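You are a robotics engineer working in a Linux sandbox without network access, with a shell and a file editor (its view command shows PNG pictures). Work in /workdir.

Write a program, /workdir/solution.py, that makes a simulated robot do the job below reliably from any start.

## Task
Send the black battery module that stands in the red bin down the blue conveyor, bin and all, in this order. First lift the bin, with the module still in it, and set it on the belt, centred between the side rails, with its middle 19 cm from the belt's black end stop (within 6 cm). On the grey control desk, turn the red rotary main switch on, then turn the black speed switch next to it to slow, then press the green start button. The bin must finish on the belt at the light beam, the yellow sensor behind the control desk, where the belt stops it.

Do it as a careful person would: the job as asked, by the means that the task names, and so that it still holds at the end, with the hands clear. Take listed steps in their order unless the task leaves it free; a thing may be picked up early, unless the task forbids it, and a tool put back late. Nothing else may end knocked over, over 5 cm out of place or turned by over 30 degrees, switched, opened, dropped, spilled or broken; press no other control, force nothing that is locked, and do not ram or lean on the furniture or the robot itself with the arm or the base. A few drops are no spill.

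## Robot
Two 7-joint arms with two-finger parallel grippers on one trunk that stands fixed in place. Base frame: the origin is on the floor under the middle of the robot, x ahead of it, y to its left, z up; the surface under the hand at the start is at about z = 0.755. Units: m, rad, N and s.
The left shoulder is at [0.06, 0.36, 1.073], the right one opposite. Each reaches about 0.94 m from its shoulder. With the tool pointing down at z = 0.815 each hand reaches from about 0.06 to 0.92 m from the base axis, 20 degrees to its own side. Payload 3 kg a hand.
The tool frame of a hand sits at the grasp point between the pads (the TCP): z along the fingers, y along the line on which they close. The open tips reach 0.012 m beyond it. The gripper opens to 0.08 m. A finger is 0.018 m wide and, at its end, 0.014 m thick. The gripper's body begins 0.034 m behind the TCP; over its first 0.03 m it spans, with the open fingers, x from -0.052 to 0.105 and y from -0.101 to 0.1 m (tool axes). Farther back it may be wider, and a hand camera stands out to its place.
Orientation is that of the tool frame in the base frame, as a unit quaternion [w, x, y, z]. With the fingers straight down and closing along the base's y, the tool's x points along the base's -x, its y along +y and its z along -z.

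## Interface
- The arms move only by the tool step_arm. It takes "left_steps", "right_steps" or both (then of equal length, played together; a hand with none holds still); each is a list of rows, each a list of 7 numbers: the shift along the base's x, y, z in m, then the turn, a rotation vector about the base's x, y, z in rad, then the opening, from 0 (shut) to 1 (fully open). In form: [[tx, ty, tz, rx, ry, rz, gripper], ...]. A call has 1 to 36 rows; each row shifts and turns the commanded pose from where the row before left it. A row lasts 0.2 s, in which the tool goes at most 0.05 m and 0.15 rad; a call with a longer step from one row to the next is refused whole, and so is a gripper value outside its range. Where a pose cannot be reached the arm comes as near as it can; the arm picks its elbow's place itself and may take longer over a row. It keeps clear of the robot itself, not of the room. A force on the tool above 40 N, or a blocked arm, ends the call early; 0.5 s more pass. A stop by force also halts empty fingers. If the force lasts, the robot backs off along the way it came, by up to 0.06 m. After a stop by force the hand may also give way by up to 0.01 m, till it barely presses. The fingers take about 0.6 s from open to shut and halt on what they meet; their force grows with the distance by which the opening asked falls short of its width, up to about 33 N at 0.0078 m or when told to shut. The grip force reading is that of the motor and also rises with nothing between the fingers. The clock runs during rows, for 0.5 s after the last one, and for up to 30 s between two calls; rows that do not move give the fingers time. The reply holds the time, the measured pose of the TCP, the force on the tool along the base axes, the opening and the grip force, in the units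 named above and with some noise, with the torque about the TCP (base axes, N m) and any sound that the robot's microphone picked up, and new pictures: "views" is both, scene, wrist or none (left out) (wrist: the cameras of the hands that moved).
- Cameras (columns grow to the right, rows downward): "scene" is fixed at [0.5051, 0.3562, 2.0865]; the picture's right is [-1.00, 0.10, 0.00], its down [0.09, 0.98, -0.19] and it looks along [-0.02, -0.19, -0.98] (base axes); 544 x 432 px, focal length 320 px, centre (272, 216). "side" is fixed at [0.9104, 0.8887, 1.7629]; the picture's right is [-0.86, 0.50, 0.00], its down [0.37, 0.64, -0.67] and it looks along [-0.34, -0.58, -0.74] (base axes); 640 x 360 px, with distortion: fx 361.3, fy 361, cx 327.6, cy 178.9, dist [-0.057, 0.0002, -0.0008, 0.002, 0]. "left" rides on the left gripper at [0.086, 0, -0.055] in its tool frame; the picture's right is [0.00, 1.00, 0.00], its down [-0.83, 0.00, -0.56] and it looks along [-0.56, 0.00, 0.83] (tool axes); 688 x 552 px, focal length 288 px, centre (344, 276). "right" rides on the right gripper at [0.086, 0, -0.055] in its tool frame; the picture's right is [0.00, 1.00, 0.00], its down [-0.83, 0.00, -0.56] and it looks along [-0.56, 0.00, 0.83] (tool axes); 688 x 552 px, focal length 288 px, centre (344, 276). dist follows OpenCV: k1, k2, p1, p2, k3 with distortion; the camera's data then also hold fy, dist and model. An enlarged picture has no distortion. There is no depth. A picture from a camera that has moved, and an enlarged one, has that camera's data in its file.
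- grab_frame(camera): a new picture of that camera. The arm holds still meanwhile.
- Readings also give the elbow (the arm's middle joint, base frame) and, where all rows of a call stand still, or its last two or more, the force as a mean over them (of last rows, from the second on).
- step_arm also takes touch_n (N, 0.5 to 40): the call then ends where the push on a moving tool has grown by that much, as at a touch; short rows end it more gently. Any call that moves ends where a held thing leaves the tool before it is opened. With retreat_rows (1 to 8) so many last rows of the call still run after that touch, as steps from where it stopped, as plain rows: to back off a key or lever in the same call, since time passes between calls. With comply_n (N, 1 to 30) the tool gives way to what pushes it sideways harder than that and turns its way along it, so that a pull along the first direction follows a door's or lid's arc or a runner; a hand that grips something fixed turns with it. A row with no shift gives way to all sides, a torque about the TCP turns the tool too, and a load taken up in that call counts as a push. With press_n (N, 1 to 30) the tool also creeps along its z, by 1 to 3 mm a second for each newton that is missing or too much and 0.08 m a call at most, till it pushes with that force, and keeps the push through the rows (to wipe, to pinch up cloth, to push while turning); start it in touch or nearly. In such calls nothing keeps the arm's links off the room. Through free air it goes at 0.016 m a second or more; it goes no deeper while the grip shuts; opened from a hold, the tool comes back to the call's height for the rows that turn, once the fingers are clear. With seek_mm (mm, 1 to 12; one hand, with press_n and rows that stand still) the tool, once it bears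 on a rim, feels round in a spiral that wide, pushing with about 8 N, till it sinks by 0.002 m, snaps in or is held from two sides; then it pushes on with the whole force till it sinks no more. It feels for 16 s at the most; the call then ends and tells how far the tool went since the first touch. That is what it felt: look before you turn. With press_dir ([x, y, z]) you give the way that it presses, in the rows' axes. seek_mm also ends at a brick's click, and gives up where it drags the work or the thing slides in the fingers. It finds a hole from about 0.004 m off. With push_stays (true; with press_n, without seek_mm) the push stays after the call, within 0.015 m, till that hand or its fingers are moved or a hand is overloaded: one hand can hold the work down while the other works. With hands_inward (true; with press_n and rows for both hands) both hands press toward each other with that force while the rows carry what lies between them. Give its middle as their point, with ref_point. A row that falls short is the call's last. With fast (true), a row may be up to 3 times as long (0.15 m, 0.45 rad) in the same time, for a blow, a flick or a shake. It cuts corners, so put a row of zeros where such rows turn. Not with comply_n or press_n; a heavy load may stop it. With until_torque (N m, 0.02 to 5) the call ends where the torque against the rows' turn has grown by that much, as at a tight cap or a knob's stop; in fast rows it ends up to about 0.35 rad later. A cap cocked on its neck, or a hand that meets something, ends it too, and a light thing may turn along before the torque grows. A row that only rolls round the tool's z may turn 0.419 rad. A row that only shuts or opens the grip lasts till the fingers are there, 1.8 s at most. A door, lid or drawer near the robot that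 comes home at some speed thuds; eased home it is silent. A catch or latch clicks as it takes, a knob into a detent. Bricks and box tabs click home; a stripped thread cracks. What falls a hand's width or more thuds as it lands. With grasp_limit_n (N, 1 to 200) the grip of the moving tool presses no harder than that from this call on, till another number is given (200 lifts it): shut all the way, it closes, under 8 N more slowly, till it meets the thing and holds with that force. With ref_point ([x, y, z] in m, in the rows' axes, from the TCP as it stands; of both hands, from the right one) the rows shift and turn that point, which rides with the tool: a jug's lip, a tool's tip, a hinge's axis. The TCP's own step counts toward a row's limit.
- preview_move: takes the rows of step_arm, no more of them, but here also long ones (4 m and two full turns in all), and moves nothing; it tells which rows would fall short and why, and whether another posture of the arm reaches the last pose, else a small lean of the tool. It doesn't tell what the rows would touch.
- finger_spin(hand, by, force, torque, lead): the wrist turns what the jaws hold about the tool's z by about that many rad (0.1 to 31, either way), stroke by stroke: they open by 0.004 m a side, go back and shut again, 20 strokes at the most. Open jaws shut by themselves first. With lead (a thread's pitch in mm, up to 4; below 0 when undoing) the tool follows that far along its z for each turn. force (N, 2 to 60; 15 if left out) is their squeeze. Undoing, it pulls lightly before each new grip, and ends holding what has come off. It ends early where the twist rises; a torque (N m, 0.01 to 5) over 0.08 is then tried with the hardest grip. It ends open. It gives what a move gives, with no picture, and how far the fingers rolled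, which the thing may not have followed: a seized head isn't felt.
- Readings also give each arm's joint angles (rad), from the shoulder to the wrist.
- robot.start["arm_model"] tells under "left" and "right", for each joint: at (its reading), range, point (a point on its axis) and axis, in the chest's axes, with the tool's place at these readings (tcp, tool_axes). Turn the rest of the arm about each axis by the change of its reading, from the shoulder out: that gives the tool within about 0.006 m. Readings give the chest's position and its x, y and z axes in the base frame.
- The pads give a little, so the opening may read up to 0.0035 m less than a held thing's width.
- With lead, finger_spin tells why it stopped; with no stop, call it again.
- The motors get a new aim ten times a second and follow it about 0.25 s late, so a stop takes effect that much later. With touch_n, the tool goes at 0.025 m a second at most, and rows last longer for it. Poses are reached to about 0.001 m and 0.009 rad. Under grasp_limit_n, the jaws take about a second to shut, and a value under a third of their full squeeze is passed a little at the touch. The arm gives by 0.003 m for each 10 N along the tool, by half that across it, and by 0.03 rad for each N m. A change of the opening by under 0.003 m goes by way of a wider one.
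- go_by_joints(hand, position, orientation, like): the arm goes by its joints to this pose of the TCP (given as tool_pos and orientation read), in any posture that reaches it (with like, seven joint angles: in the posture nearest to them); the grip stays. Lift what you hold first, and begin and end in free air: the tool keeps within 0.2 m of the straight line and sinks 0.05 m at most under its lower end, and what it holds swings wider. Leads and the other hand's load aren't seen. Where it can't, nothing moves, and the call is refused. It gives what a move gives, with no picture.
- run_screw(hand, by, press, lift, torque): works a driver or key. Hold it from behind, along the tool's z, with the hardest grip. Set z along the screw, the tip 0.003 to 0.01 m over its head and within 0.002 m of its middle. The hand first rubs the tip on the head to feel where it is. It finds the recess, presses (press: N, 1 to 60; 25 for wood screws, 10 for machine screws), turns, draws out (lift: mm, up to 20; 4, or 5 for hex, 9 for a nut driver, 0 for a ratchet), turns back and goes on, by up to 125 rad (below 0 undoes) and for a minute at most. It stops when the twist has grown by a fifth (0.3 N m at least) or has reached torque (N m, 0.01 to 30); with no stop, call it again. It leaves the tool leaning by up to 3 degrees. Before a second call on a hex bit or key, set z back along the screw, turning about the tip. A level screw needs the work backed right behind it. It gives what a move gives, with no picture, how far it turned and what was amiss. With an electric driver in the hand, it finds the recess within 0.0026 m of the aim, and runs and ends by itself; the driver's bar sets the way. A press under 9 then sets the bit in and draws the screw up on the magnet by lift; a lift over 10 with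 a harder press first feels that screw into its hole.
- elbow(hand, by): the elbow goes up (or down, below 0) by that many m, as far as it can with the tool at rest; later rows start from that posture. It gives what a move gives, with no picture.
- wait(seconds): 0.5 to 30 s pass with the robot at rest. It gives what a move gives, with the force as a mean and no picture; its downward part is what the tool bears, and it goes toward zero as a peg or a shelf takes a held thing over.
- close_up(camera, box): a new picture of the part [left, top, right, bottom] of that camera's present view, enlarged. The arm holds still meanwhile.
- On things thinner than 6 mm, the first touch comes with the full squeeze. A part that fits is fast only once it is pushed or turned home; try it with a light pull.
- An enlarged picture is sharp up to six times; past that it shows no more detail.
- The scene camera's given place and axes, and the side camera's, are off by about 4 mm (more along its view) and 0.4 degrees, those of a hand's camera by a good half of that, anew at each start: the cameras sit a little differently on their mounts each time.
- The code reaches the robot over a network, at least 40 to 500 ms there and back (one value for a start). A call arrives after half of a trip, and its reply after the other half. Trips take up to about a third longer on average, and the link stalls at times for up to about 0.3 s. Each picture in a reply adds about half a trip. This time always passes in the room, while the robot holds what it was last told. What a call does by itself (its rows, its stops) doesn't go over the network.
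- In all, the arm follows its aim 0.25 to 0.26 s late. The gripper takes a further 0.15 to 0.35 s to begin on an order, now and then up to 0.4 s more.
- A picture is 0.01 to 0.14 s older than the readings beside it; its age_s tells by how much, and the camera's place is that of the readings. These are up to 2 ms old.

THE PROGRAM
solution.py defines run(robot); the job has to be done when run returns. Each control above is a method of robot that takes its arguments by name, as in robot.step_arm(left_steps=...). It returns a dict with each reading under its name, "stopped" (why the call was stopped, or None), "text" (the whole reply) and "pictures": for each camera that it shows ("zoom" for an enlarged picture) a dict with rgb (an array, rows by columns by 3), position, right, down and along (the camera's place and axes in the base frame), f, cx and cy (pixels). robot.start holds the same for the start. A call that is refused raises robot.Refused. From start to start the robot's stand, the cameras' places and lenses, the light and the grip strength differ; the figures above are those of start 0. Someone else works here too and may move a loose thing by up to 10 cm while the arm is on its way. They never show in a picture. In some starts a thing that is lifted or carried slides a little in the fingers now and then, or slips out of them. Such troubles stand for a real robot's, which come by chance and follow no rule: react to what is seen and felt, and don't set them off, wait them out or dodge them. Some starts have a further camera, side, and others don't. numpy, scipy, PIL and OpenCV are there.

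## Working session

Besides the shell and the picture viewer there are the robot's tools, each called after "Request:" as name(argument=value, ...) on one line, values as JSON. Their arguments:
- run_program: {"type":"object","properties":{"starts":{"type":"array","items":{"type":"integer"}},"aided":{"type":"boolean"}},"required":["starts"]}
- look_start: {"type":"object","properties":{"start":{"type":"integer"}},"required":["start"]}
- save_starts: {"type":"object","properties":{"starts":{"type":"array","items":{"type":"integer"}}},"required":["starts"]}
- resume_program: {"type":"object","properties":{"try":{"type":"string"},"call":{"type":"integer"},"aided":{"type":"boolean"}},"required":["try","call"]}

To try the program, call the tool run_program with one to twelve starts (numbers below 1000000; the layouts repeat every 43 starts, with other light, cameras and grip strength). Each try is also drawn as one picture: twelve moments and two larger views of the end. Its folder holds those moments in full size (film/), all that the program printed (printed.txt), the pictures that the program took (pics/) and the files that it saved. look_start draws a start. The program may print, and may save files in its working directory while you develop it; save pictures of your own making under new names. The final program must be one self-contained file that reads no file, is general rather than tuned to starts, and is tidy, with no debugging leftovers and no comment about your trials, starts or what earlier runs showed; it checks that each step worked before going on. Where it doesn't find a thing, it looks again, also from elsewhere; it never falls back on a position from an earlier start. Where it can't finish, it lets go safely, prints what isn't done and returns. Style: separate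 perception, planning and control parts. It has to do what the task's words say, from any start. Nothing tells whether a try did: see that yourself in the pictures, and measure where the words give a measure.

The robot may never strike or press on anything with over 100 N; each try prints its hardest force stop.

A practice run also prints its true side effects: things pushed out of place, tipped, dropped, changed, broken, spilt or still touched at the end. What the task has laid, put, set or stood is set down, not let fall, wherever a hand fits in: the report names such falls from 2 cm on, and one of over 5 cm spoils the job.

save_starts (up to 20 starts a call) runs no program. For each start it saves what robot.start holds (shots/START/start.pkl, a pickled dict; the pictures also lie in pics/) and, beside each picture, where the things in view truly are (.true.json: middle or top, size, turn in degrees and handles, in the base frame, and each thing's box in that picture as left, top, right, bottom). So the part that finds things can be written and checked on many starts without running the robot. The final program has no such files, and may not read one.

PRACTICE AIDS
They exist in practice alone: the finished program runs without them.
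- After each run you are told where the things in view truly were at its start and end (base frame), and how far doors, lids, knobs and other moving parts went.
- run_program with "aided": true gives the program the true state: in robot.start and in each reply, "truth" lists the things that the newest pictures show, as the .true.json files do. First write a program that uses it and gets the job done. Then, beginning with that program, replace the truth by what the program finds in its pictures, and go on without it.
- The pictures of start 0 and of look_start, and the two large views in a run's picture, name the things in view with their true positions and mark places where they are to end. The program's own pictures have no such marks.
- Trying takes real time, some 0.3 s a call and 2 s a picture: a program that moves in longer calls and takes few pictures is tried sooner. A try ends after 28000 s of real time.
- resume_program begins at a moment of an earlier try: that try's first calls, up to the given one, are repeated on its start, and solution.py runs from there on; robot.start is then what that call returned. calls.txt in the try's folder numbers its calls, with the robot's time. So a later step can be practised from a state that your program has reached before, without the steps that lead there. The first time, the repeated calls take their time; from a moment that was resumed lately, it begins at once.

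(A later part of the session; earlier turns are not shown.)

```bash
cd /workdir; cat > tab.py <<'E'
import json,pickle,sys,os,glob
def truth(s):
    T={}
    for f in glob.glob(f'shots/{s}/pics/*.true.json'):
        for t in json.load(open(f))['things']: T[t['name']]=t
    return T
if __name__=='__main__':
  for s in range(60):
    if not os.path.exists(f'shots/{s}'): continue
    T=truth(s)
    d=pickle.load(open(f'shots/{s}/start.pkl','rb'))
    g=lambda n,k:T.get(n,{}).get(k)
    print(s,'bin',g('reject bin','centre'),g('reject bin','size'),g('reject bin','yaw'),'mod',g('battery module','centre'),'load',g('conveyor loading spot','top'),g('conveyor loading spot','yaw'),'beam',g('conveyor light beam','top'))
    print('    ',[(k.split()[1][:2],g(k,'centre'),g(k,'now')) for k in ['bench main switch','belt speed switch','belt direction switch','belt start button']],len(d['pictures']),[k for k in T if k not in ['reject bin','battery module','conveyor loading spot','conveyor light beam','bench main switch','belt speed switch','belt direction switch','belt start button','belt stop button','bench emergency stop','small wooden pallet']])
E
python3 tab.py
```

```text
0 bin [0.58, 0.6, 0.831] [0.17, 0.28, 0.12] 0.0 mod [0.58, 0.67, 0.855] load [0.835, 0.18, 0.76] -90.0 beam [0.835, -0.42, 0.76]
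     [('ma', [0.505, -0.54, 0.769], -45.0), ('sp', [0.505, -0.47, 0.769], 45.0), ('di', [0.505, -0.395, 0.769], 45.0), ('st', [0.505, -0.26, 0.765], -0.0)] 4 ['rag']
1 bin [0.58, 0.7, 0.831] [0.17, 0.28, 0.12] 0.0 mod [0.58, 0.77, 0.855] load [0.835, 0.28, 0.76] -90.0 beam [0.835, -0.32, 0.76]
     [('ma', [0.505, -0.44, 0.769], -45.0), ('sp', [0.505, -0.37, 0.769], 45.0), ('di', [0.505, -0.295, 0.769], 45.0), ('st', [0.505, -0.16, 0.765], -0.0)] 4 []
2 bin [0.58, 0.65, 0.831] [0.17, 0.28, 0.12] 0.0 mod None load [0.835, 0.23, 0.76] -90.0 beam [0.835, -0.37, 0.76]
     [('ma', [0.505, -0.49, 0.769], -45.0), ('sp', [0.505, -0.42, 0.769], 45.0), ('di', [0.505, -0.345, 0.769], 45.0), ('st', [0.505, -0.21, 0.765], -0.0)] 4 ['test button', 'rag']
3 bin [0.58, 0.6, 0.831] [0.17, 0.28, 0.12] 0.0 mod [0.58, 0.67, 0.855] load [0.835, 0.18, 0.76] -90.0 beam [0.835, -0.42, 0.76]
     [('ma', [0.505, -0.54, 0.769], -45.0), ('sp', [0.505, -0.47, 0.769], 45.0), ('di', [0.505, -0.395, 0.769], 45.0), ('st', [0.505, -0.26, 0.765], -0.0)] 4 []
4 bin [0.58, 0.7, 0.831] [0.17, 0.28, 0.12] 0.0 mod [0.58, 0.77, 0.855] load [0.835, 0.28, 0.76] -90.0 beam [0.835, -0.32, 0.76]
     [('ma', [0.505, -0.44, 0.769], -45.0), ('sp', [0.505, -0.37, 0.769], 45.0), ('di', [0.505, -0.295, 0.769], 45.0), ('st', [0.505, -0.16, 0.765], -0.0)] 4 []
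5 bin [0.58, 0.65, 0.831] [0.17, 0.28, 0.12] 0.0 mod None load [0.835, 0.23, 0.76] -90.0 beam [0.835, -0.37, 0.76]
     [('ma', [0.505, -0.49, 0.769], -45.0), ('sp', [0.505, -0.42, 0.769], 45.0), ('di', [0.505, -0.345, 0.769], 45.0), ('st', [0.505, -0.21, 0.765], -0.0)] 4 ['test button']
6 bin [0.58, 0.6, 0.831] [0.17, 0.28, 0.12] 0.0 mod None load [0.835, 0.18, 0.76] -90.0 beam [0.835, -0.42, 0.76]
     [('ma', [0.505, -0.54, 0.769], -45.0), ('sp', [0.505, -0.47, 0.769], 45.0), ('di', [0.505, -0.395, 0.769], 45.0), ('st', [0.505, -0.26, 0.765], -0.0)] 4 ['test button', 'rag']
7 bin [0.58, 0.7, 0.831] [0.17, 0.28, 0.12] 0.0 mod None load [0.835, 0.28, 0.76] -90.0 beam [0.835, -0.32, 0.76]
     [('ma', [0.505, -0.44, 0.769], -45.0), ('sp', [0.505, -0.37, 0.769], 45.0), ('di', [0.505, -0.295, 0.769], 45.0), ('st', [0.505, -0.16, 0.765], -0.0)] 4 ['test button', 'rag']
8 bin [0.58, 0.65, 0.831] [0.17, 0.28, 0.12] 0.0 mod None load [0.835, 0.23, 0.76] -90.0 beam [0.835, -0.37, 0.76]
     [('ma', [0.505, -0.49, 0.769], -45.0), ('sp', [0.505, -0.42, 0.769], 45.0), ('di', [0.505, -0.345, 0.769], 45.0), ('st', [0.505, -0.21, 0.765], -0.0)] 4 ['test button']
9 bin [0.58, 0.6, 0.831] [0.17, 0.28, 0.12] 0.0 mod [0.58, 0.67, 0.855] load [0.835, 0.18, 0.76] -90.0 beam [0.835, -0.42, 0.76]
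     [('ma', [0.505, -0.54, 0.769], -45.0), ('sp', [0.505, -0.47, 0.769], 45.0), ('di', [0.505, -0.395, 0.769], 45.0), ('st', [0.505, -0.26, 0.765], -0.0)] 4 []
10 bin [0.58, 0.7, 0.831] [0.17, 0.28, 0.12] 0.0 mod [0.58, 0.77, 0.855] load [0.835, 0.28, 0.76] -90.0 beam [0.835, -0.32, 0.76]
     [('ma', [0.505, -0.44, 0.769], -45.0), ('sp', [0.505, -0.37, 0.769], 45.0), ('di', [0.505, -0.295, 0.769], 45.0), ('st', [0.505, -0.16, 0.765], -0.0)] 4 []
11 bin [0.58, 0.65, 0.831] [0.17, 0.28, 0.12] 0.0 mod [0.58, 0.72, 0.855] load [0.835, 0.23, 0.76] -90.0 beam [0.835, -0.37, 0.76]
     [('ma', [0.505, -0.49, 0.769], -45.0), ('sp', [0.505, -0.42, 0.769], 45.0), ('di', [0.505, -0.345, 0.769], 45.0), ('st', [0.505, -0.21, 0.765], -0.0)] 4 []
12 bin [0.58, 0.6, 0.831] [0.17, 0.28, 0.12] 0.0 mod [0.58, 0.67, 0.855] load [0.835, 0.18, 0.76] -90.0 beam [0.835, -0.42, 0.76]
     [('ma', [0.505, -0.54, 0.769], -45.0), ('sp', [0.505, -0.47, 0.769], 45.0), ('di', [0.505, -0.395, 0.769], 45.0), ('st', [0.505, -0.26, 0.765], -0.0)] 4 []
13 bin [0.58, 0.7, 0.831] [0.17, 0.28, 0.12] 0.0 mod None load [0.835, 0.28, 0.76] -90.0 beam [0.835, -0.32, 0.76]
     [('ma', [0.505, -0.44, 0.769], -45.0), ('sp', [0.505, -0.37, 0.769], 45.0), ('di', [0.505, -0.295, 0.769], 45.0), ('st', [0.505, -0.16, 0.765], -0.0)] 4 ['test button', 'rag']
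14 bin [0.58, 0.65, 0.831] [0.17, 0.28, 0.12] 0.0 mod [0.58, 0.72, 0.855] load [0.835, 0.23, 0.76] -90.0 beam [0.835, -0.37, 0.76]
     [('ma', [0.505, -0.49, 0.769], -45.0), ('sp', [0.505, -0.42, 0.769], 45.0), ('di', [0.505, -0.345, 0.769], 45.0), ('st', [0.505, -0.21, 0.765], -0.0)] 4 ['rag']
15 bin [0.58, 0.6, 0.831] [0.17, 0.28, 0.12] 0.0 mod None load [0.835, 0.18, 0.76] -90.0 beam [0.835, -0.42, 0.76]
     [('ma', [0.505, -0.54, 0.769], -45.0), ('sp', [0.505, -0.47, 0.769], 45.0), ('di', [0.505, -0.395, 0.769], 45.0), ('st', [0.505, -0.26, 0.765], -0.0)] 4 ['test button']
16 bin [0.58, 0.7, 0.831] [0.17, 0.28, 0.12] 0.0 mod None load [0.835, 0.28, 0.76] -90.0 beam [0.835, -0.32, 0.76]
     [('ma', [0.505, -0.44, 0.769], -45.0), ('sp', [0.505, -0.37, 0.769], 45.0), ('di', [0.505, -0.295, 0.769], 45.0), ('st', [0.505, -0.16, 0.765], -0.0)] 4 ['test button', 'rag']
17 bin [0.58, 0.65, 0.831] [0.17, 0.28, 0.12] 0.0 mod [0.58, 0.72, 0.855] load [0.835, 0.23, 0.76] -90.0 beam [0.835, -0.37, 0.76]
     [('ma', [0.505, -0.49, 0.769], -45.0), ('sp', [0.505, -0.42, 0.769], 45.0), ('di', [0.505, -0.345, 0.769], 45.0), ('st', [0.505, -0.21, 0.765], -0.0)] 4 ['rag']
18 bin [0.58, 0.6, 0.831] [0.17, 0.28, 0.12] 0.0 mod [0.58, 0.67, 0.855] load [0.835, 0.18, 0.76] -90.0 beam [0.835, -0.42, 0.76]
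     [('ma', [0.505, -0.54, 0.769], -45.0), ('sp', [0.505, -0.47, 0.769], 45.0), ('di', [0.505, -0.395, 0.769], 45.0), ('st', [0.505, -0.26, 0.765], -0.0)] 4 []
19 bin [0.58, 0.7, 0.831] [0.17, 0.28, 0.12] 0.0 mod [0.58, 0.77, 0.855] load [0.835, 0.28, 0.76] -90.0 beam [0.835, -0.32, 0.76]
     [('ma', [0.505, -0.44, 0.769], -45.0), ('sp', [0.505, -0.37, 0.769], 45.0), ('di', [0.505, -0.295, 0.769], 45.0), ('st', [0.505, -0.16, 0.765], -0.0)] 4 ['test button']
20 bin [0.58, 0.65, 0.831] [0.17, 0.28, 0.12] 0.0 mod [0.58, 0.72, 0.855] load [0.835, 0.23, 0.76] -90.0 beam [0.835, -0.37, 0.76]
     [('ma', [0.505, -0.49, 0.769], -45.0), ('sp', [0.505, -0.42, 0.769], 45.0), ('di', [0.505, -0.345, 0.769], 45.0), ('st', [0.505, -0.21, 0.765], -0.0)] 4 []
21 bin [0.58, 0.6, 0.831] [0.17, 0.28, 0.12] 0.0 mod [0.58, 0.67, 0.855] load [0.835, 0.18, 0.76] -90.0 beam [0.835, -0.42, 0.76]
     [('ma', [0.505, -0.54, 0.769], -45.0), ('sp', [0.505, -0.47, 0.769], 45.0), ('di', [0.505, -0.395, 0.769], 45.0), ('st', [0.505, -0.26, 0.765], -0.0)] 4 ['rag']
22 bin [0.58, 0.7, 0.831] [0.17, 0.28, 0.12] 0.0 mod [0.58, 0.77, 0.855] load [0.835, 0.28, 0.76] -90.0 beam [0.835, -0.32, 0.76]
     [('ma', [0.505, -0.44, 0.769], -45.0), ('sp', [0.505, -0.37, 0.769], 45.0), ('di', [0.505, -0.295, 0.769], 45.0), ('st', [0.505, -0.16, 0.765], -0.0)] 4 ['rag']
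23 bin [0.58, 0.65, 0.831] [0.17, 0.28, 0.12] 0.0 mod [0.58, 0.72, 0.855] load [0.835, 0.23, 0.76] -90.0 beam [0.835, -0.37, 0.76]
     [('ma', [0.505, -0.49, 0.769], -45.0), ('sp', [0.505, -0.42, 0.769], 45.0), ('di', [0.505, -0.345, 0.769], 45.0), ('st', [0.505, -0.21, 0.765], -0.0)] 4 ['test button']
24 bin [0.58, 0.6, 0.831] [0.17, 0.28, 0.12] 0.0 mod None load [0.835, 0.18, 0.76] -90.0 beam [0.835, -0.42, 0.76]
     [('ma', [0.505, -0.54, 0.769], -45.0), ('sp', [0.505, -0.47, 0.769], 45.0), ('di', [0.505, -0.395, 0.769], 45.0), ('st', [0.505, -0.26, 0.765], -0.0)] 4 ['test button']
25 bin [0.58, 0.7, 0.831] [0.17, 0.28, 0.12] 0.0 mod [0.58, 0.77, 0.855] load [0.835, 0.28, 0.76] -90.0 beam [0.835, -0.32, 0.76]
     [('ma', [0.505, -0.44, 0.769], -45.0), ('sp', [0.505, -0.37, 0.769], 45.0), ('di', [0.505, -0.295, 0.769], 45.0), ('st', [0.505, -0.16, 0.765], -0.0)] 4 []
26 bin [0.58, 0.65, 0.831] [0.17, 0.28, 0.12] 0.0 mod [0.58, 0.72, 0.855] load [0.835, 0.23, 0.76] -90.0 beam [0.835, -0.37, 0.76]
     [('ma', [0.505, -0.49, 0.769], -45.0), ('sp', [0.505, -0.42, 0.769], 45.0), ('di', [0.505, -0.345, 0.769], 45.0), ('st', [0.505, -0.21, 0.765], -0.0)] 4 []
27 bin [0.58, 0.6, 0.831] [0.17, 0.28, 0.12] 0.0 mod [0.58, 0.67, 0.855] load [0.835, 0.18, 0.76] -90.0 beam [0.835, -0.42, 0.76]
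     [('ma', [0.505, -0.54, 0.769], -45.0), ('sp', [0.505, -0.47, 0.769], 45.0), ('di', [0.505, -0.395, 0.769], 45.0), ('st', [0.505, -0.26, 0.765], -0.0)] 4 []
28 bin [0.58, 0.7, 0.831] [0.17, 0.28, 0.12] 0.0 mod [0.58, 0.77, 0.855] load [0.835, 0.28, 0.76] -90.0 beam [0.835, -0.32, 0.76]
     [('ma', [0.505, -0.44, 0.769], -45.0), ('sp', [0.505, -0.37, 0.769], 45.0), ('di', [0.505, -0.295, 0.769], 45.0), ('st', [0.505, -0.16, 0.765], -0.0)] 4 []
29 bin [0.58, 0.65, 0.831] [0.17, 0.28, 0.12] 0.0 mod None load [0.835, 0.23, 0.76] -90.0 beam [0.835, -0.37, 0.76]
     [('ma', [0.505, -0.49, 0.769], -45.0), ('sp', [0.505, -0.42, 0.769], 45.0), ('di', [0.505, -0.345, 0.769], 45.0), ('st', [0.505, -0.21, 0.765], -0.0)] 4 ['test button']
30 bin [0.58, 0.6, 0.831] [0.17, 0.28, 0.12] 0.0 mod [0.58, 0.67, 0.855] load [0.835, 0.18, 0.76] -90.0 beam [0.835, -0.42, 0.76]
     [('ma', [0.505, -0.54, 0.769], -45.0), ('sp', [0.505, -0.47, 0.769], 45.0), ('di', [0.505, -0.395, 0.769], 45.0), ('st', [0.505, -0.26, 0.765], -0.0)] 4 []
31 bin [0.58, 0.7, 0.831] [0.17, 0.28, 0.12] 0.0 mod [0.58, 0.77, 0.855] load [0.835, 0.28, 0.76] -90.0 beam [0.835, -0.32, 0.76]
     [('ma', [0.505, -0.44, 0.769], -45.0), ('sp', [0.505, -0.37, 0.769], 45.0), ('di', [0.505, -0.295, 0.769], 45.0), ('st', [0.505, -0.16, 0.765], -0.0)] 4 []
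32 bin [0.58, 0.65, 0.831] [0.17, 0.28, 0.12] 0.0 mod None load [0.835, 0.23, 0.76] -90.0 beam [0.835, -0.37, 0.76]
     [('ma', [0.505, -0.49, 0.769], -45.0), ('sp', [0.505, -0.42, 0.769], 45.0), ('di', [0.505, -0.345, 0.769], 45.0), ('st', [0.505, -0.21, 0.765], -0.0)] 4 ['test button']
33 bin [0.58, 0.7, 0.831] [0.17, 0.28, 0.12] 0.0 mod None load [0.835, 0.28, 0.76] -90.0 beam [0.835, -0.32, 0.76]
     [('ma', [0.505, -0.44, 0.769], -45.0), ('sp', [0.505, -0.37, 0.769], 45.0), ('di', [0.505, -0.295, 0.769], 45.0), ('st', [0.505, -0.16, 0.765], -0.0)] 4 ['test button']
34 bin [0.58, 0.65, 0.831] [0.17, 0.28, 0.12] 0.0 mod None load [0.835, 0.23, 0.76] -90.0 beam [0.835, -0.37, 0.76]
     [('ma', [0.505, -0.49, 0.769], -45.0), ('sp', [0.505, -0.42, 0.769], 45.0), ('di', [0.505, -0.345, 0.769], 45.0), ('st', [0.505, -0.21, 0.765], -0.0)] 4 ['test button', 'rag']
35 bin [0.58, 0.7, 0.831] [0.17, 0.28, 0.12] 0.0 mod None load [0.835, 0.28, 0.76] -90.0 beam [0.835, -0.32, 0.76]
     [('ma', [0.505, -0.44, 0.769], -45.0), ('sp', [0.505, -0.37, 0.769], 45.0), ('di', [0.505, -0.295, 0.769], 45.0), ('st', [0.505, -0.16, 0.765], -0.0)] 4 ['test button']
36 bin [0.58, 0.65, 0.831] [0.17, 0.28, 0.12] 0.0 mod None load [0.835, 0.23, 0.76] -90.0 beam [0.835, -0.37, 0.76]
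     [('ma', [0.505, -0.49, 0.769], -45.0), ('sp', [0.505, -0.42, 0.769], 45.0), ('di', [0.505, -0.345, 0.769], 45.0), ('st', [0.505, -0.21, 0.765], -0.0)] 4 ['test button']
37 bin [0.58, 0.65, 0.831] [0.17, 0.28, 0.12] 0.0 mod [0.58, 0.72, 0.855] load [0.835, 0.23, 0.76] -90.0 beam [0.835, -0.37, 0.76]
     [('ma', [0.505, -0.49, 0.769], -45.0), ('sp', [0.505, -0.42, 0.769], 45.0), ('di', [0.505, -0.345, 0.769], 45.0), ('st', [0.505, -0.21, 0.765], -0.0)] 4 ['rag']
38 bin [0.58, 0.65, 0.831] [0.17, 0.28, 0.12] 0.0 mod [0.58, 0.72, 0.855] load [0.835, 0.23, 0.76] -90.0 beam [0.835, -0.37, 0.76]
     [('ma', [0.505, -0.49, 0.769], -45.0), ('sp', [0.505, -0.42, 0.769], 45.0), ('di', [0.505, -0.345, 0.769], 45.0), ('st', [0.505, -0.21, 0.765], -0.0)] 4 []
39 bin [0.58, 0.65, 0.831] [0.17, 0.28, 0.12] 0.0 mod None load [0.835, 0.23, 0.76] -90.0 beam [0.835, -0.37, 0.76]
     [('ma', [0.505, -0.49, 0.769], -45.0), ('sp', [0.505, -0.42, 0.769], 45.0), ('di', [0.505, -0.345, 0.769], 45.0), ('st', [0.505, -0.21, 0.765], -0.0)] 4 ['test button']
40 bin [0.58, 0.65, 0.831] [0.17, 0.28, 0.12] 0.0 mod [0.58, 0.72, 0.855] load [0.835, 0.23, 0.76] -90.0 beam [0.835, -0.37, 0.76]
     [('ma', [0.505, -0.49, 0.769], -45.0), ('sp', [0.505, -0.42, 0.769], 45.0), ('di', [0.505, -0.345, 0.769], 45.0), ('st', [0.505, -0.21, 0.765], -0.0)] 4 []
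41 bin [0.58, 0.65, 0.831] [0.17, 0.28, 0.12] 0.0 mod None load [0.835, 0.23, 0.76] -90.0 beam [0.835, -0.37, 0.76]
     [('ma', [0.505, -0.49, 0.769], -45.0), ('sp', [0.505, -0.42, 0.769], 45.0), ('di', [0.505, -0.345, 0.769], 45.0), ('st', [0.505, -0.21, 0.765], -0.0)] 4 ['test button']
42 bin [0.58, 0.65, 0.831] [0.17, 0.28, 0.12] 0.0 mod [0.58, 0.72, 0.855] load [0.835, 0.23, 0.76] -90.0 beam [0.835, -0.37, 0.76]
     [('ma', [0.505, -0.49, 0.769], -45.0), ('sp', [0.505, -0.42, 0.769], 45.0), ('di', [0.505, -0.345, 0.769], 45.0), ('st', [0.505, -0.21, 0.765], -0.0)] 4 []
43 bin [0.58, 0.6, 0.831] [0.17, 0.28, 0.12] 0.0 mod [0.58, 0.67, 0.855] load [0.835, 0.18, 0.76] -90.0 beam [0.835, -0.42, 0.76]
     [('ma', [0.505, -0.54, 0.769], -45.0), ('sp', [0.505, -0.47, 0.769], 45.0), ('di', [0.505, -0.395, 0.769], 45.0), ('st', [0.505, -0.26, 0.765], -0.0)] 4 []
44 bin [0.58, 0.7, 0.831] [0.17, 0.28, 0.12] 0.0 mod [0.58, 0.77, 0.855] load [0.835, 0.28, 0.76] -90.0 beam [0.835, -0.32, 0.76]
     [('ma', [0.505, -0.44, 0.769], -45.0), ('sp', [0.505, -0.37, 0.769], 45.0), ('di', [0.505, -0.295, 0.769], 45.0), ('st', [0.505, -0.16, 0.765], -0.0)] 4 []
45 bin [0.58, 0.65, 0.831] [0.17, 0.28, 0.12] 0.0 mod None load [0.835, 0.23, 0.76] -90.0 beam [0.835, -0.37, 0.76]
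     [('ma', [0.505, -0.49, 0.769], -45.0), ('sp', [0.505, -0.42, 0.769], 45.0), ('di', [0.505, -0.345, 0.769], 45.0), ('st', [0.505, -0.21, 0.765], -0.0)] 4 ['test button']
46 bin [0.58, 0.6, 0.831] [0.17, 0.28, 0.12] 0.0 mod None load [0.835, 0.18, 0.76] -90.0 beam [0.835, -0.42, 0.76]
     [('ma', [0.505, -0.54, 0.769], -45.0), ('sp', [0.505, -0.47, 0.769], 45.0), ('di', [0.505, -0.395, 0.769], 45.0), ('st', [0.505, -0.26, 0.765], -0.0)] 4 ['test button']
47 bin [0.58, 0.7, 0.831] [0.17, 0.28, 0.12] 0.0 mod None load [0.835, 0.28, 0.76] -90.0 beam [0.835, -0.32, 0.76]
     [('ma', [0.505, -0.44, 0.769], -45.0), ('sp', [0.505, -0.37, 0.769], 45.0), ('di', [0.505, -0.295, 0.769], 45.0), ('st', [0.505, -0.16, 0.765], -0.0)] 4 ['test button', 'rag']
48 bin [0.58, 0.65, 0.831] [0.17, 0.28, 0.12] 0.0 mod None load [0.835, 0.23, 0.76] -90.0 beam [0.835, -0.37, 0.76]
     [('ma', [0.505, -0.49, 0.769], -45.0), ('sp', [0.505, -0.42, 0.769], 45.0), ('di', [0.505, -0.345, 0.769], 45.0), ('st', [0.505, -0.21, 0.765], -0.0)] 4 ['test button']
49 bin [0.58, 0.6, 0.831] [0.17, 0.28, 0.12] 0.0 mod [0.58, 0.67, 0.855] load [0.835, 0.18, 0.76] -90.0 beam [0.835, -0.42, 0.76]
     [('ma', [0.505, -0.54, 0.769], -45.0), ('sp', [0.505, -0.47, 0.769], 45.0), ('di', [0.505, -0.395, 0.769], 45.0), ('st', [0.505, -0.26, 0.765], -0.0)] 4 ['rag']
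50 bin [0.58, 0.7, 0.831] [0.17, 0.28, 0.12] 0.0 mod None load [0.835, 0.28, 0.76] -90.0 beam [0.835, -0.32, 0.76]
     [('ma', [0.505, -0.44, 0.769], -45.0), ('sp', [0.505, -0.37, 0.769], 45.0), ('di', [0.505, -0.295, 0.769], 45.0), ('st', [0.505, -0.16, 0.765], -0.0)] 4 ['test button']
51 bin [0.58, 0.65, 0.831] [0.17, 0.28, 0.12] 0.0 mod [0.58, 0.72, 0.855] load [0.835, 0.23, 0.76] -90.0 beam [0.835, -0.37, 0.76]
     [('ma', [0.505, -0.49, 0.769], -45.0), ('sp', [0.505, -0.42, 0.769], 45.0), ('di', [0.505, -0.345, 0.769], 45.0), ('st', [0.505, -0.21, 0.765], -0.0)] 4 ['rag']
52 bin [0.58, 0.6, 0.831] [0.17, 0.28, 0.12] 0.0 mod [0.58, 0.67, 0.855] load [0.835, 0.18, 0.76] -90.0 beam [0.835, -0.42, 0.76]
     [('ma', [0.505, -0.54, 0.769], -45.0), ('sp', [0.505, -0.47, 0.769], 45.0), ('di', [0.505, -0.395, 0.769], 45.0), ('st', [0.505, -0.26, 0.765], -0.0)] 4 []
53 bin [0.58, 0.7, 0.831] [0.17, 0.28, 0.12] 0.0 mod None load [0.835, 0.28, 0.76] -90.0 beam [0.835, -0.32, 0.76]
     [('ma', [0.505, -0.44, 0.769], -45.0), ('sp', [0.505, -0.37, 0.769], 45.0), ('di', [0.505, -0.295, 0.769], 45.0), ('st', [0.505, -0.16, 0.765], -0.0)] 4 ['test button']
54 bin [0.58, 0.65, 0.831] [0.17, 0.28, 0.12] 0.0 mod [0.58, 0.72, 0.855] load [0.835, 0.23, 0.76] -90.0 beam [0.835, -0.37, 0.76]
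     [('ma', [0.505, -0.49, 0.769], -45.0), ('sp', [0.505, -0.42, 0.769], 45.0), ('di', [0.505, -0.345, 0.769], 45.0), ('st', [0.505, -0.21, 0.765], -0.0)] 4 ['rag']
55 bin [0.58, 0.6, 0.831] [0.17, 0.28, 0.12] 0.0 mod [0.58, 0.67, 0.855] load [0.835, 0.18, 0.76] -90.0 beam [0.835, -0.42, 0.76]
     [('ma', [0.505, -0.54, 0.769], -45.0), ('sp', [0.505, -0.47, 0.769], 45.0), ('di', [0.505, -0.395, 0.769], 45.0), ('st', [0.505, -0.26, 0.765], -0.0)] 4 []
56 bin [0.58, 0.7, 0.831] [0.17, 0.28, 0.12] 0.0 mod [0.58, 0.77, 0.855] load [0.835, 0.28, 0.76] -90.0 beam [0.835, -0.32, 0.76]
     [('ma', [0.505, -0.44, 0.769], -45.0), ('sp', [0.505, -0.37, 0.769], 45.0), ('di', [0.505, -0.295, 0.769], 45.0), ('st', [0.505, -0.16, 0.765], -0.0)] 4 []
57 bin [0.58, 0.65, 0.831] [0.17, 0.28, 0.12] 0.0 mod [0.58, 0.72, 0.855] load [0.835, 0.23, 0.76] -90.0 beam [0.835, -0.37, 0.76]
     [('ma', [0.505, -0.49, 0.769], -45.0), ('sp', [0.505, -0.42, 0.769], 45.0), ('di', [0.505, -0.345, 0.769], 45.0), ('st', [0.505, -0.21, 0.765], -0.0)] 4 []
58 bin [0.58, 0.6, 0.831] [0.17, 0.28, 0.12] 0.0 mod [0.58, 0.67, 0.855] load [0.835, 0.18, 0.76] -90.0 beam [0.835, -0.42, 0.76]
     [('ma', [0.505, -0.54, 0.769], -45.0), ('sp', [0.505, -0.47, 0.769], 45.0), ('di', [0.505, -0.395, 0.769], 45.0), ('st', [0.505, -0.26, 0.765], -0.0)] 4 ['rag']
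59 bin [0.58, 0.7, 0.831] [0.17, 0.28, 0.12] 0.0 mod [0.58, 0.77, 0.855] load [0.835, 0.28, 0.76] -90.0 beam [0.835, -0.32, 0.76]
     [('ma', [0.505, -0.44, 0.769], -45.0), ('sp', [0.505, -0.37, 0.769], 45.0), ('di', [0.505, -0.295, 0.769], 45.0), ('st', [0.505, -0.16, 0.765], -0.0)] 4 []
```

```bash
cd /workdir; cat > mont.py <<'E'
import sys,cv2,numpy as np,pickle
cam=sys.argv[1]; out=sys.argv[2]; ss=[int(a) for a in sys.argv[3:]]
ims=[]
for s in ss:
    d=pickle.load(open(f'shots/{s}/start.pkl','rb'))
    im=d['pictures'][cam]['rgb'][:,:,::-1].copy()
    cv2.putText(im,str(s),(5,20),0,0.7,(0,255,255),2)
    ims.append(im)
n=3
while len(ims)%n: ims.append(ims[0]*0)
cv2.imwrite(out,np.vstack([np.hstack(ims[i:i+n]) for i in range(0,len(ims),n)]))
E
python3 mont.py scene pics/m_scene.png 0 1 2 3 4 5 6 7 8; python3 mont.py left pics/m_left.png 0 1 2 5 6 7;python3 mont.py right pics/m_right.png 0 1 2 5 6 7
```

```text
(no output)
```

View /workdir/pics/m_scene.png

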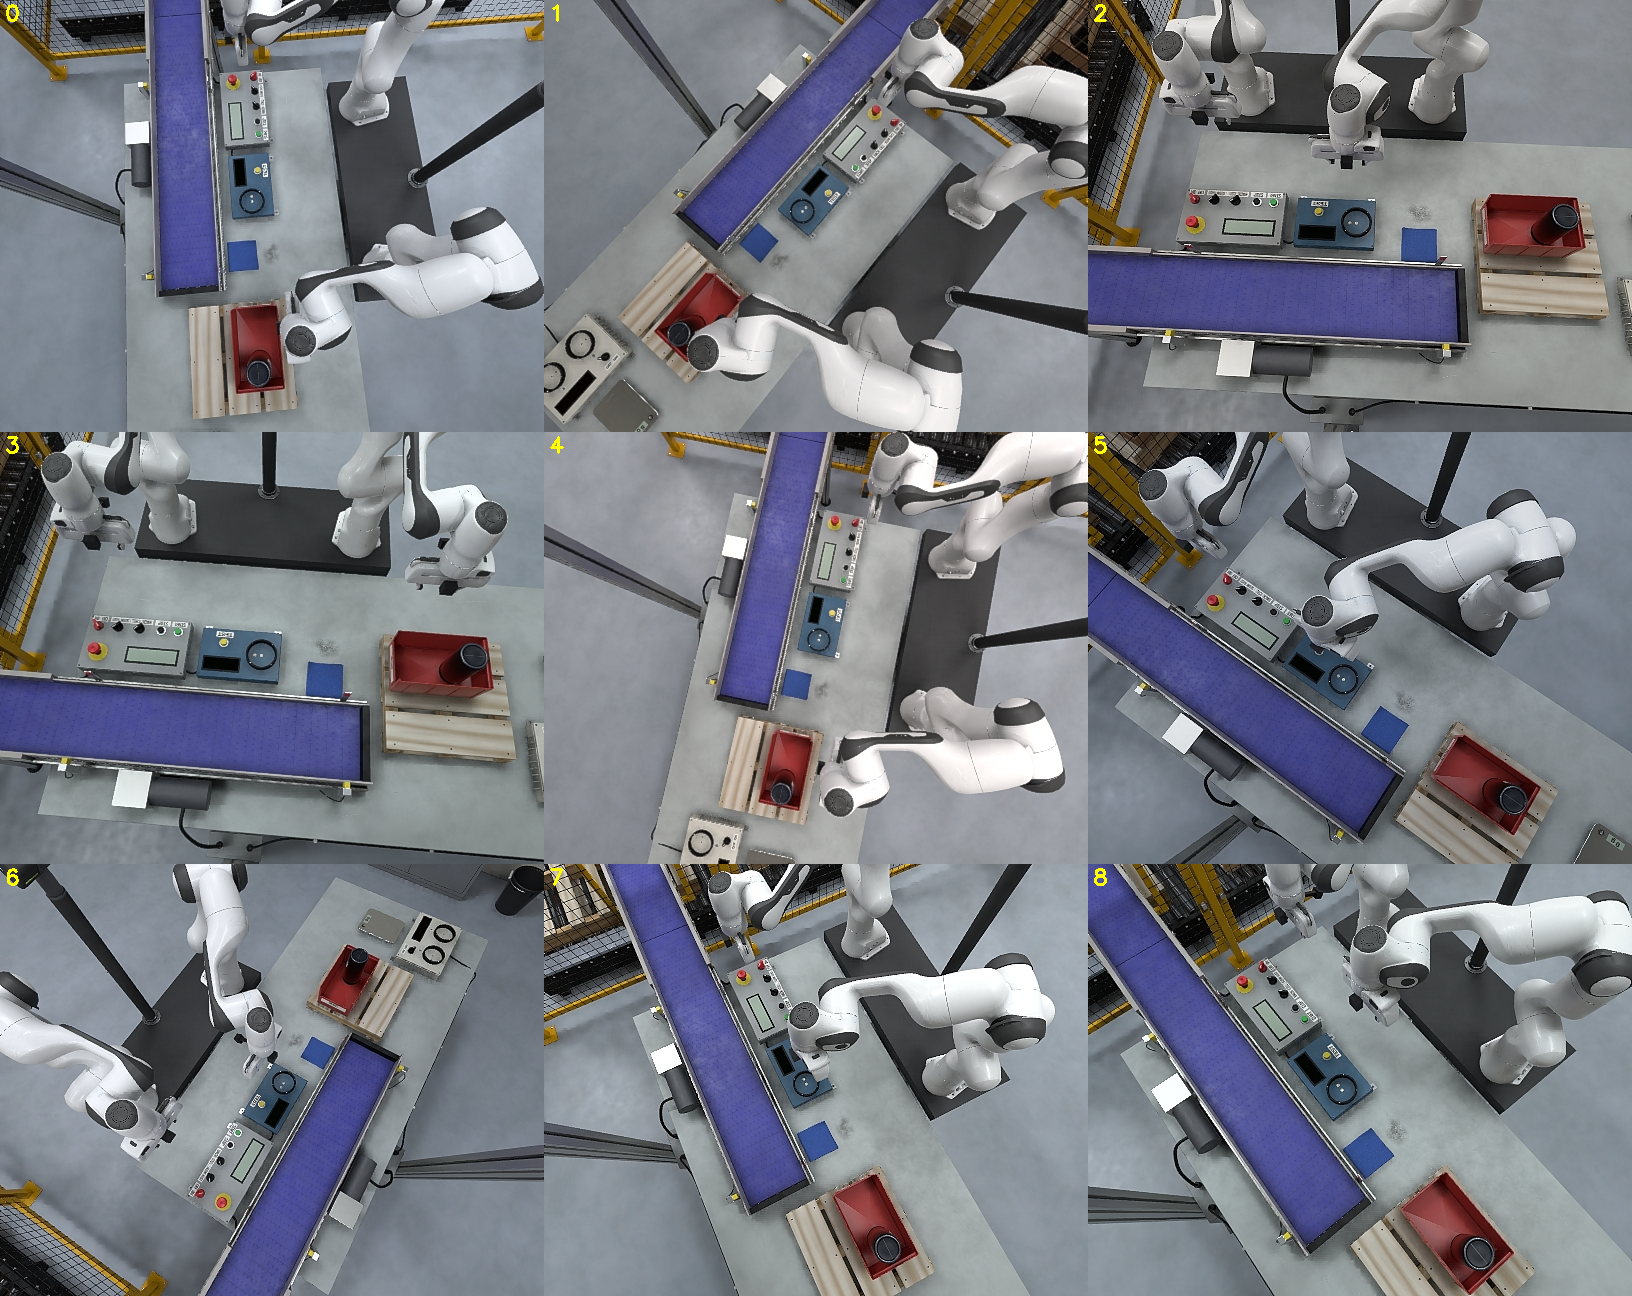

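View /workdir/pics/m_left.png

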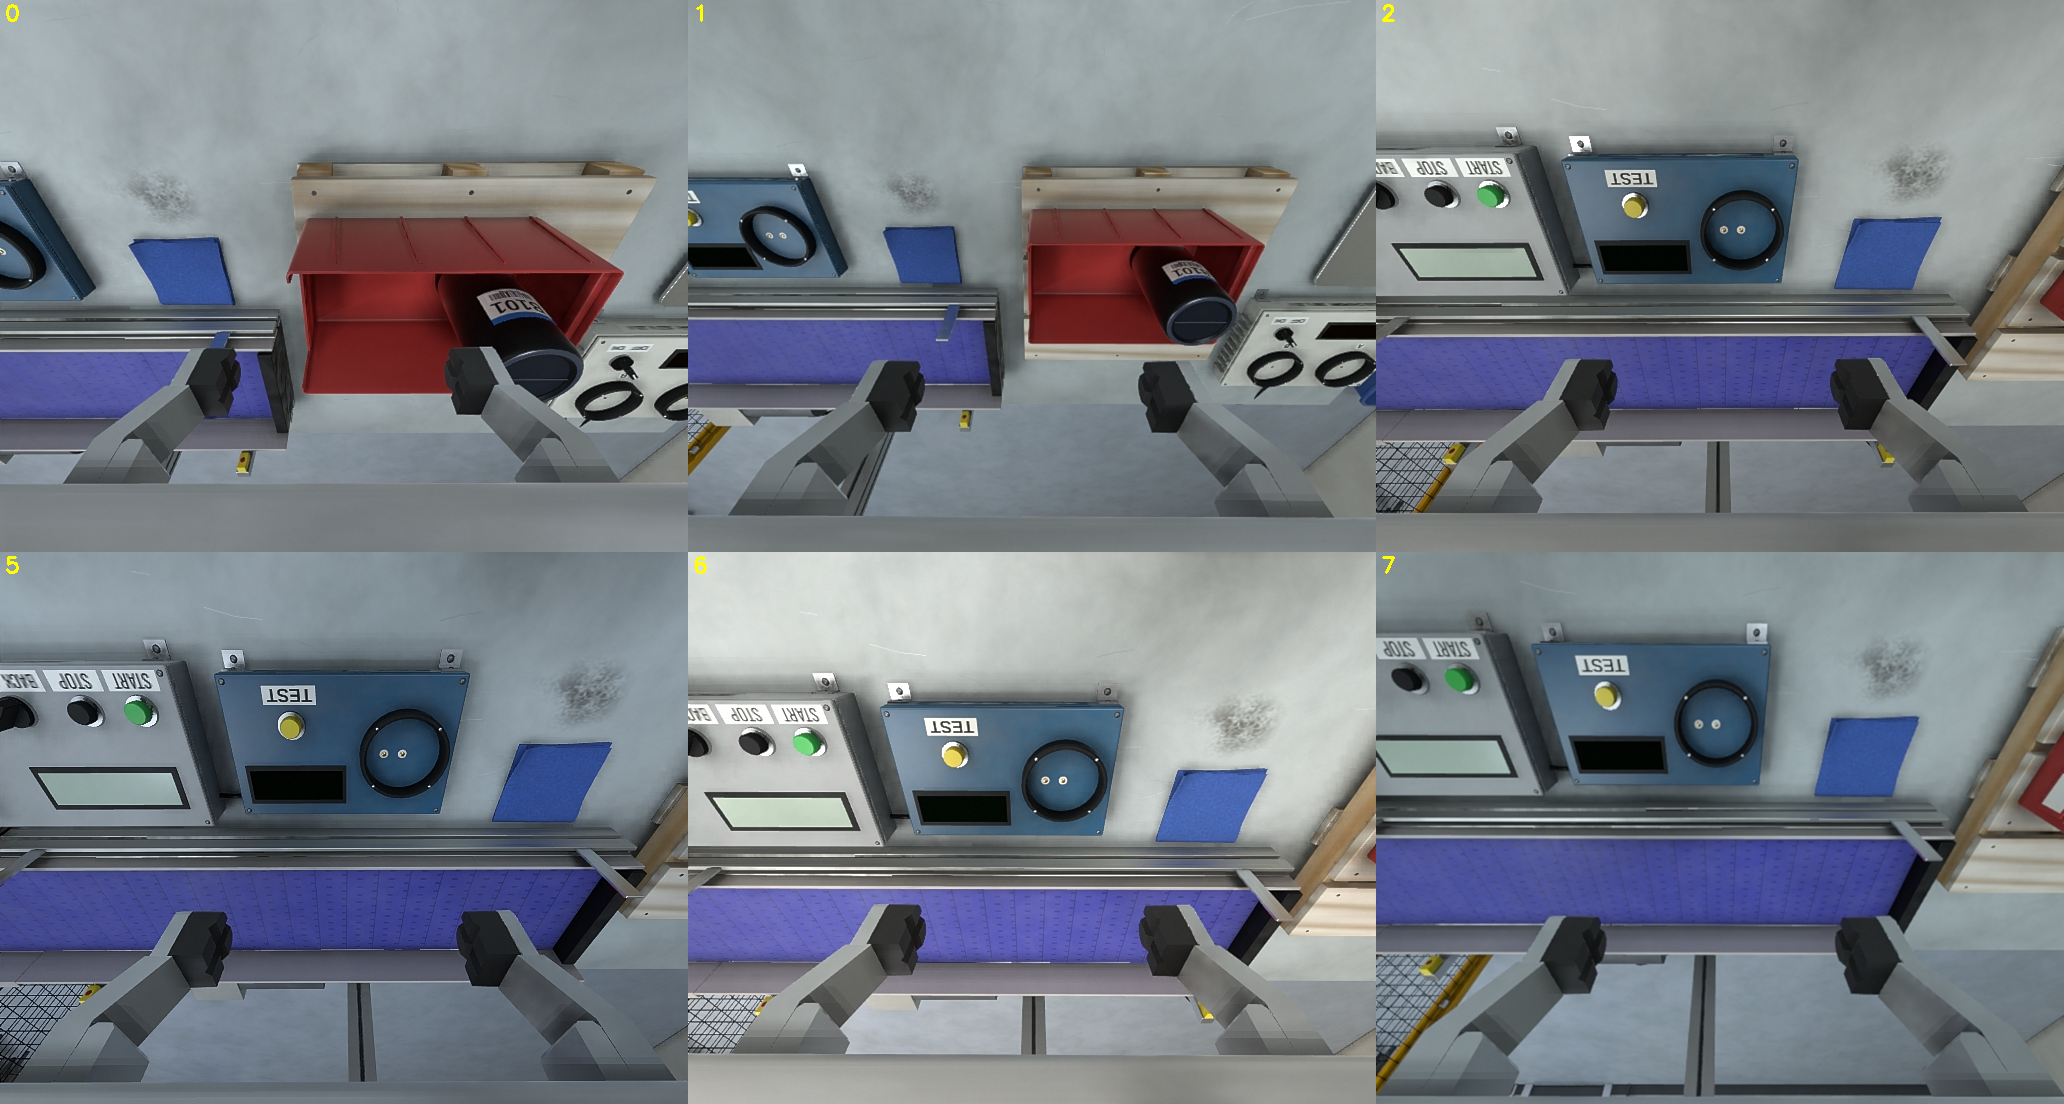

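View /workdir/pics/m_right.png

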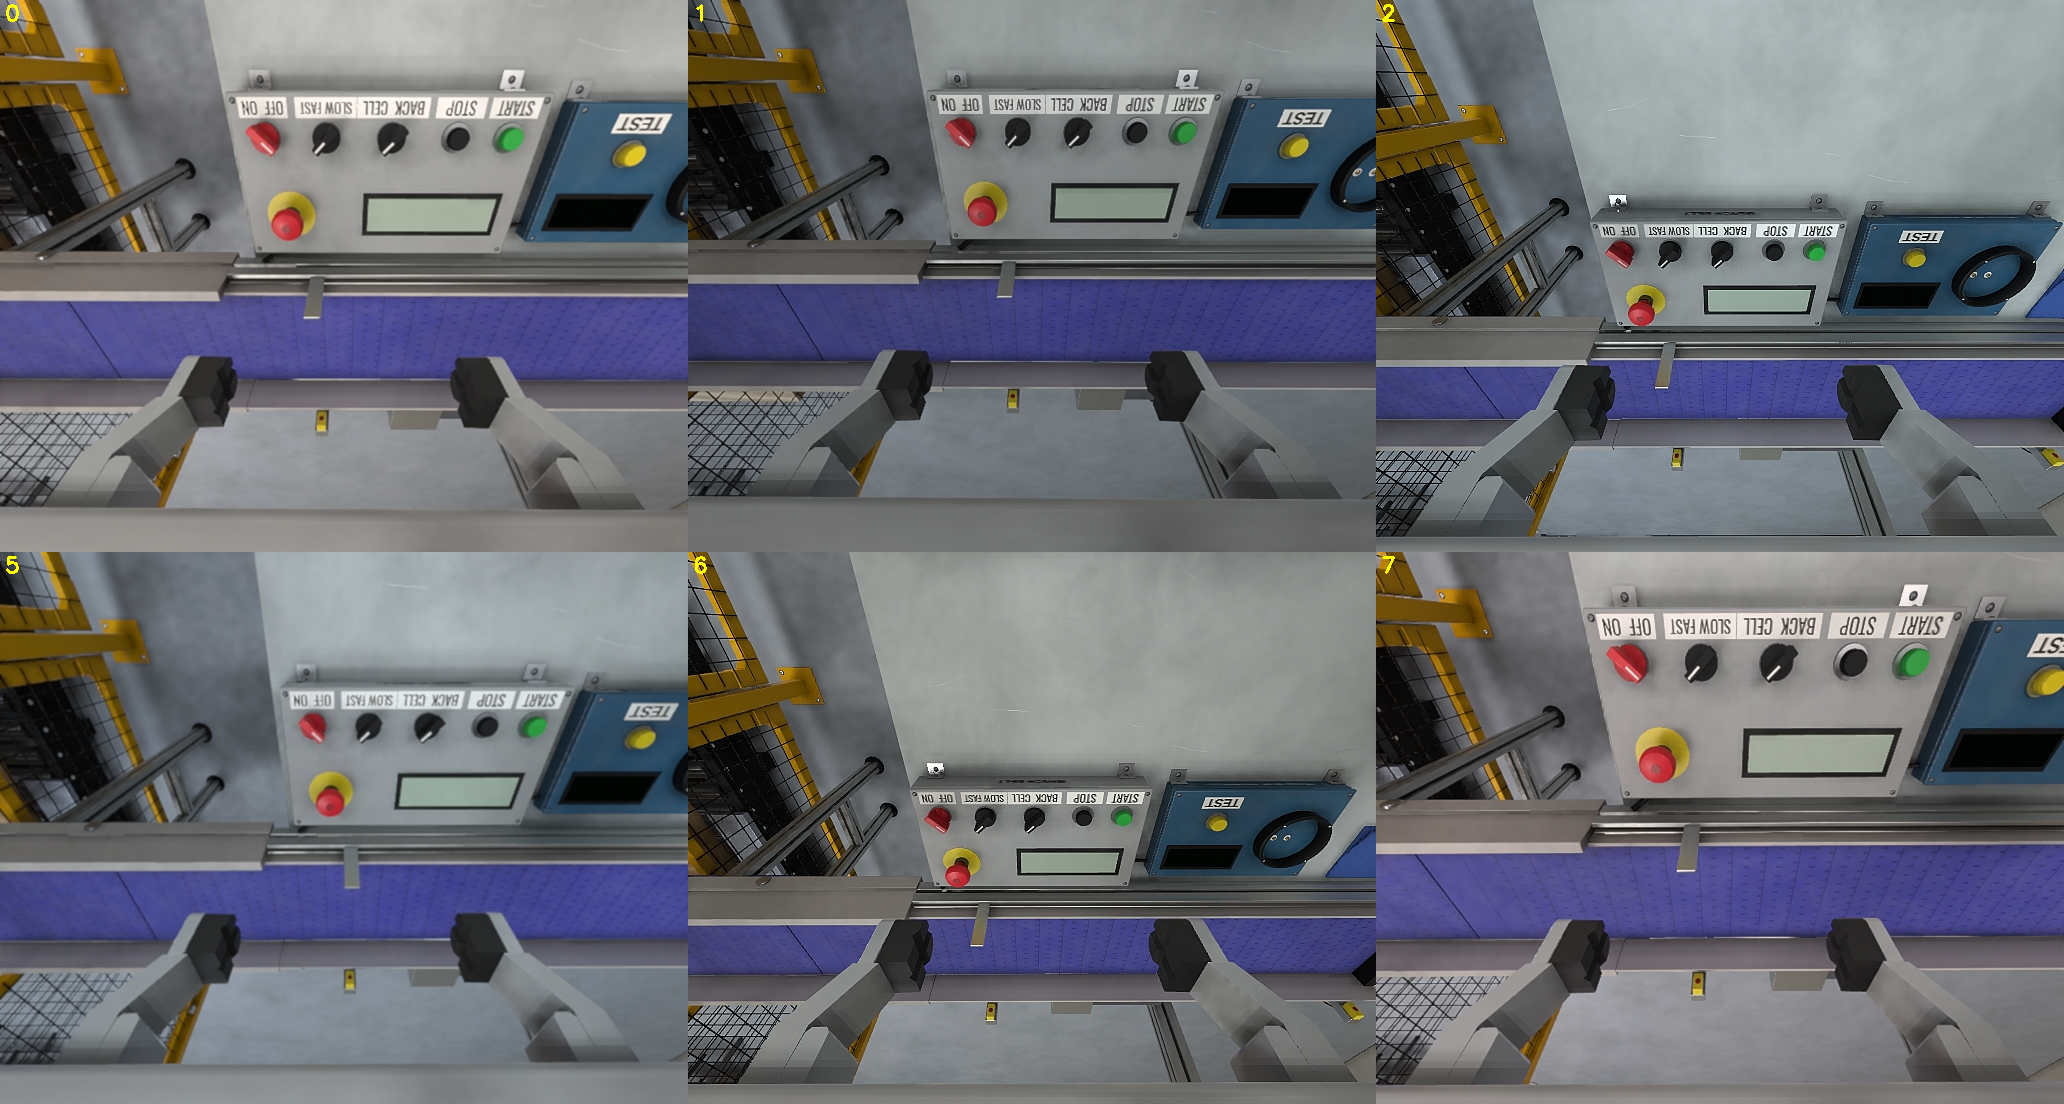

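```bash
cd /workdir; cat > lib0.py <<'E'
import numpy as np, cv2, pickle, json
from scipy.spatial.transform import Rotation as Rot, Slerp
def q2R(q): return Rot.from_quat([q[1],q[2],q[3],q[0]])
DOWN=Rot.from_matrix(np.diag([-1.,1,-1]))
def ori(yaw=0,pitch=0,roll=0):
    # yaw about base z (deg), then pitch about tool y, roll about tool x
    return Rot.from_euler('z',yaw,degrees=True)*DOWN*Rot.from_euler('y',pitch,degrees=True)*Rot.from_euler('x',roll,degrees=True)
class Bot:
    def __init__(s,robot):
        s.r=robot; s.last=robot.start; s.cmd={}; s.grip={}
        for h in ('left','right'):
            s.sync(h); s.grip[h]=1.0 if s.last[h+'_finger_gap']>0.075 else (0.0 if s.last[h+'_grip_force']>5 else s.last[h+'_finger_gap']/0.08)
        s.n=0
    def sync(s,h): s.cmd[h]=(np.array(s.last[h+'_tool_pos'],float),q2R(s.last[h+'_orientation']))
    def rows(s,h,p,R,g,v,w):
        p0,R0=s.cmd[h]
        p=p0 if p is None else np.array(p,float); R=R0 if R is None else R
        dv=(R*R0.inv()).as_rotvec(); dp=p-p0
        n=max(1,int(np.ceil(max(np.linalg.norm(dp)/v,np.linalg.norm(dv)/w))))
        return [list(dp/n)+list(dv/n)+[g]]*n,p,R
    def move(s,h,p=None,R=None,g=None,v=0.04,w=0.14,hold=0,tag='',**kw):
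        g=s.grip[h] if g is None else g
        rows,p,R=s.rows(h,p,R,g,v,w); rows=rows+[[0]*6+[g]]*hold
        s.grip[h]=g
        for i in range(0,len(rows),36):
            s.last=s.r.step_arm(**{h+'_steps':[[float(x) for x in r] for r in rows[i:i+36]]},**kw)
            if s.last['stopped']: break
        s.cmd[h]=(p,R)
        s.show(h,tag)
        if s.last['stopped']: s.sync(h)
        return s.last
    def show(s,h,tag=''):
        L=s.last
        extra=[l for l in L['text'].split('\n') if not l.startswith(('left_','right_','chest','clock'))]
        e=(q2R(L[h+'_orientation'])*s.cmd[h][1].inv()).as_rotvec()
        print(tag,h,'t',L['clock'],'p',L[h+'_tool_pos'],'erot',np.round(e,3),'F',L[h+'_ft_force'],'M',L[h+'_moment'],'gap',L[h+'_finger_gap'],L[h+'_grip_force'],'stop',L['stopped'],extra)
    def pic(s,cam,name,box=None):
        r=s.r.grab_frame(camera=cam) if box is None else s.r.close_up(camera=cam,box=[float(b) for b in box])
        p=r['pictures'][cam if box is None else 'zoom']
        pickle.dump(p,open(name+'.pkl','wb')); cv2.imwrite(name+'.png',p['rgb'][:,:,::-1])
        if 'truth' in r: json.dump(r['truth'],open(name+'.truth.json','w'))
        return p
    def truth(s,r=None):
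        t=(r or s.last).get('truth')
        if isinstance(t,dict): t=t.get('things',t)
        return {x['name']:x for x in t} if t else {}
E
cat > e1.py <<'E'
def run(robot):
    b=Bot(robot)
    print(robot.start.get('truth'))
    b.move('left',[0.60,0.60,1.10],ori(0,0)); b.pic('left','v1')
    b.move('left',[0.62,0.60,1.08],ori(0,34)); b.pic('left','v2')
    b.move('left',[0.58,0.42,1.05],ori(90,0)); b.pic('left','v3')
    b.move('left',[0.58,0.36,0.93],ori(90,0)); b.pic('left','v4')
    b.move('left',[0.58,0.42,1.05],ori(90,0))
    b.move('left',[0.40,0.60,1.05],ori(0,0))
    b.move('left',[0.38,0.60,0.90],ori(0,-20)); b.pic('left','v5')
    b.move('left',[0.40,0.60,1.05],ori(0,0))
    b.move('left',[0.80,0.25,1.05],ori(0,0)); b.pic('left','v6')
    b.pic('side','z1',[300,220,480,360])
    b.move('right',[0.52,-0.47,0.92],ori(0,0)); b.pic('right','v7')
    b.move('right',[0.55,-0.50,0.86],ori(0,34)); b.pic('right','v8')
    b.move('right',[0.45,-0.50,0.83],ori(0,0)); b.pic('right','v9')
E
cat lib0.py e1.py > solution.py
```

```text
(no output)
```

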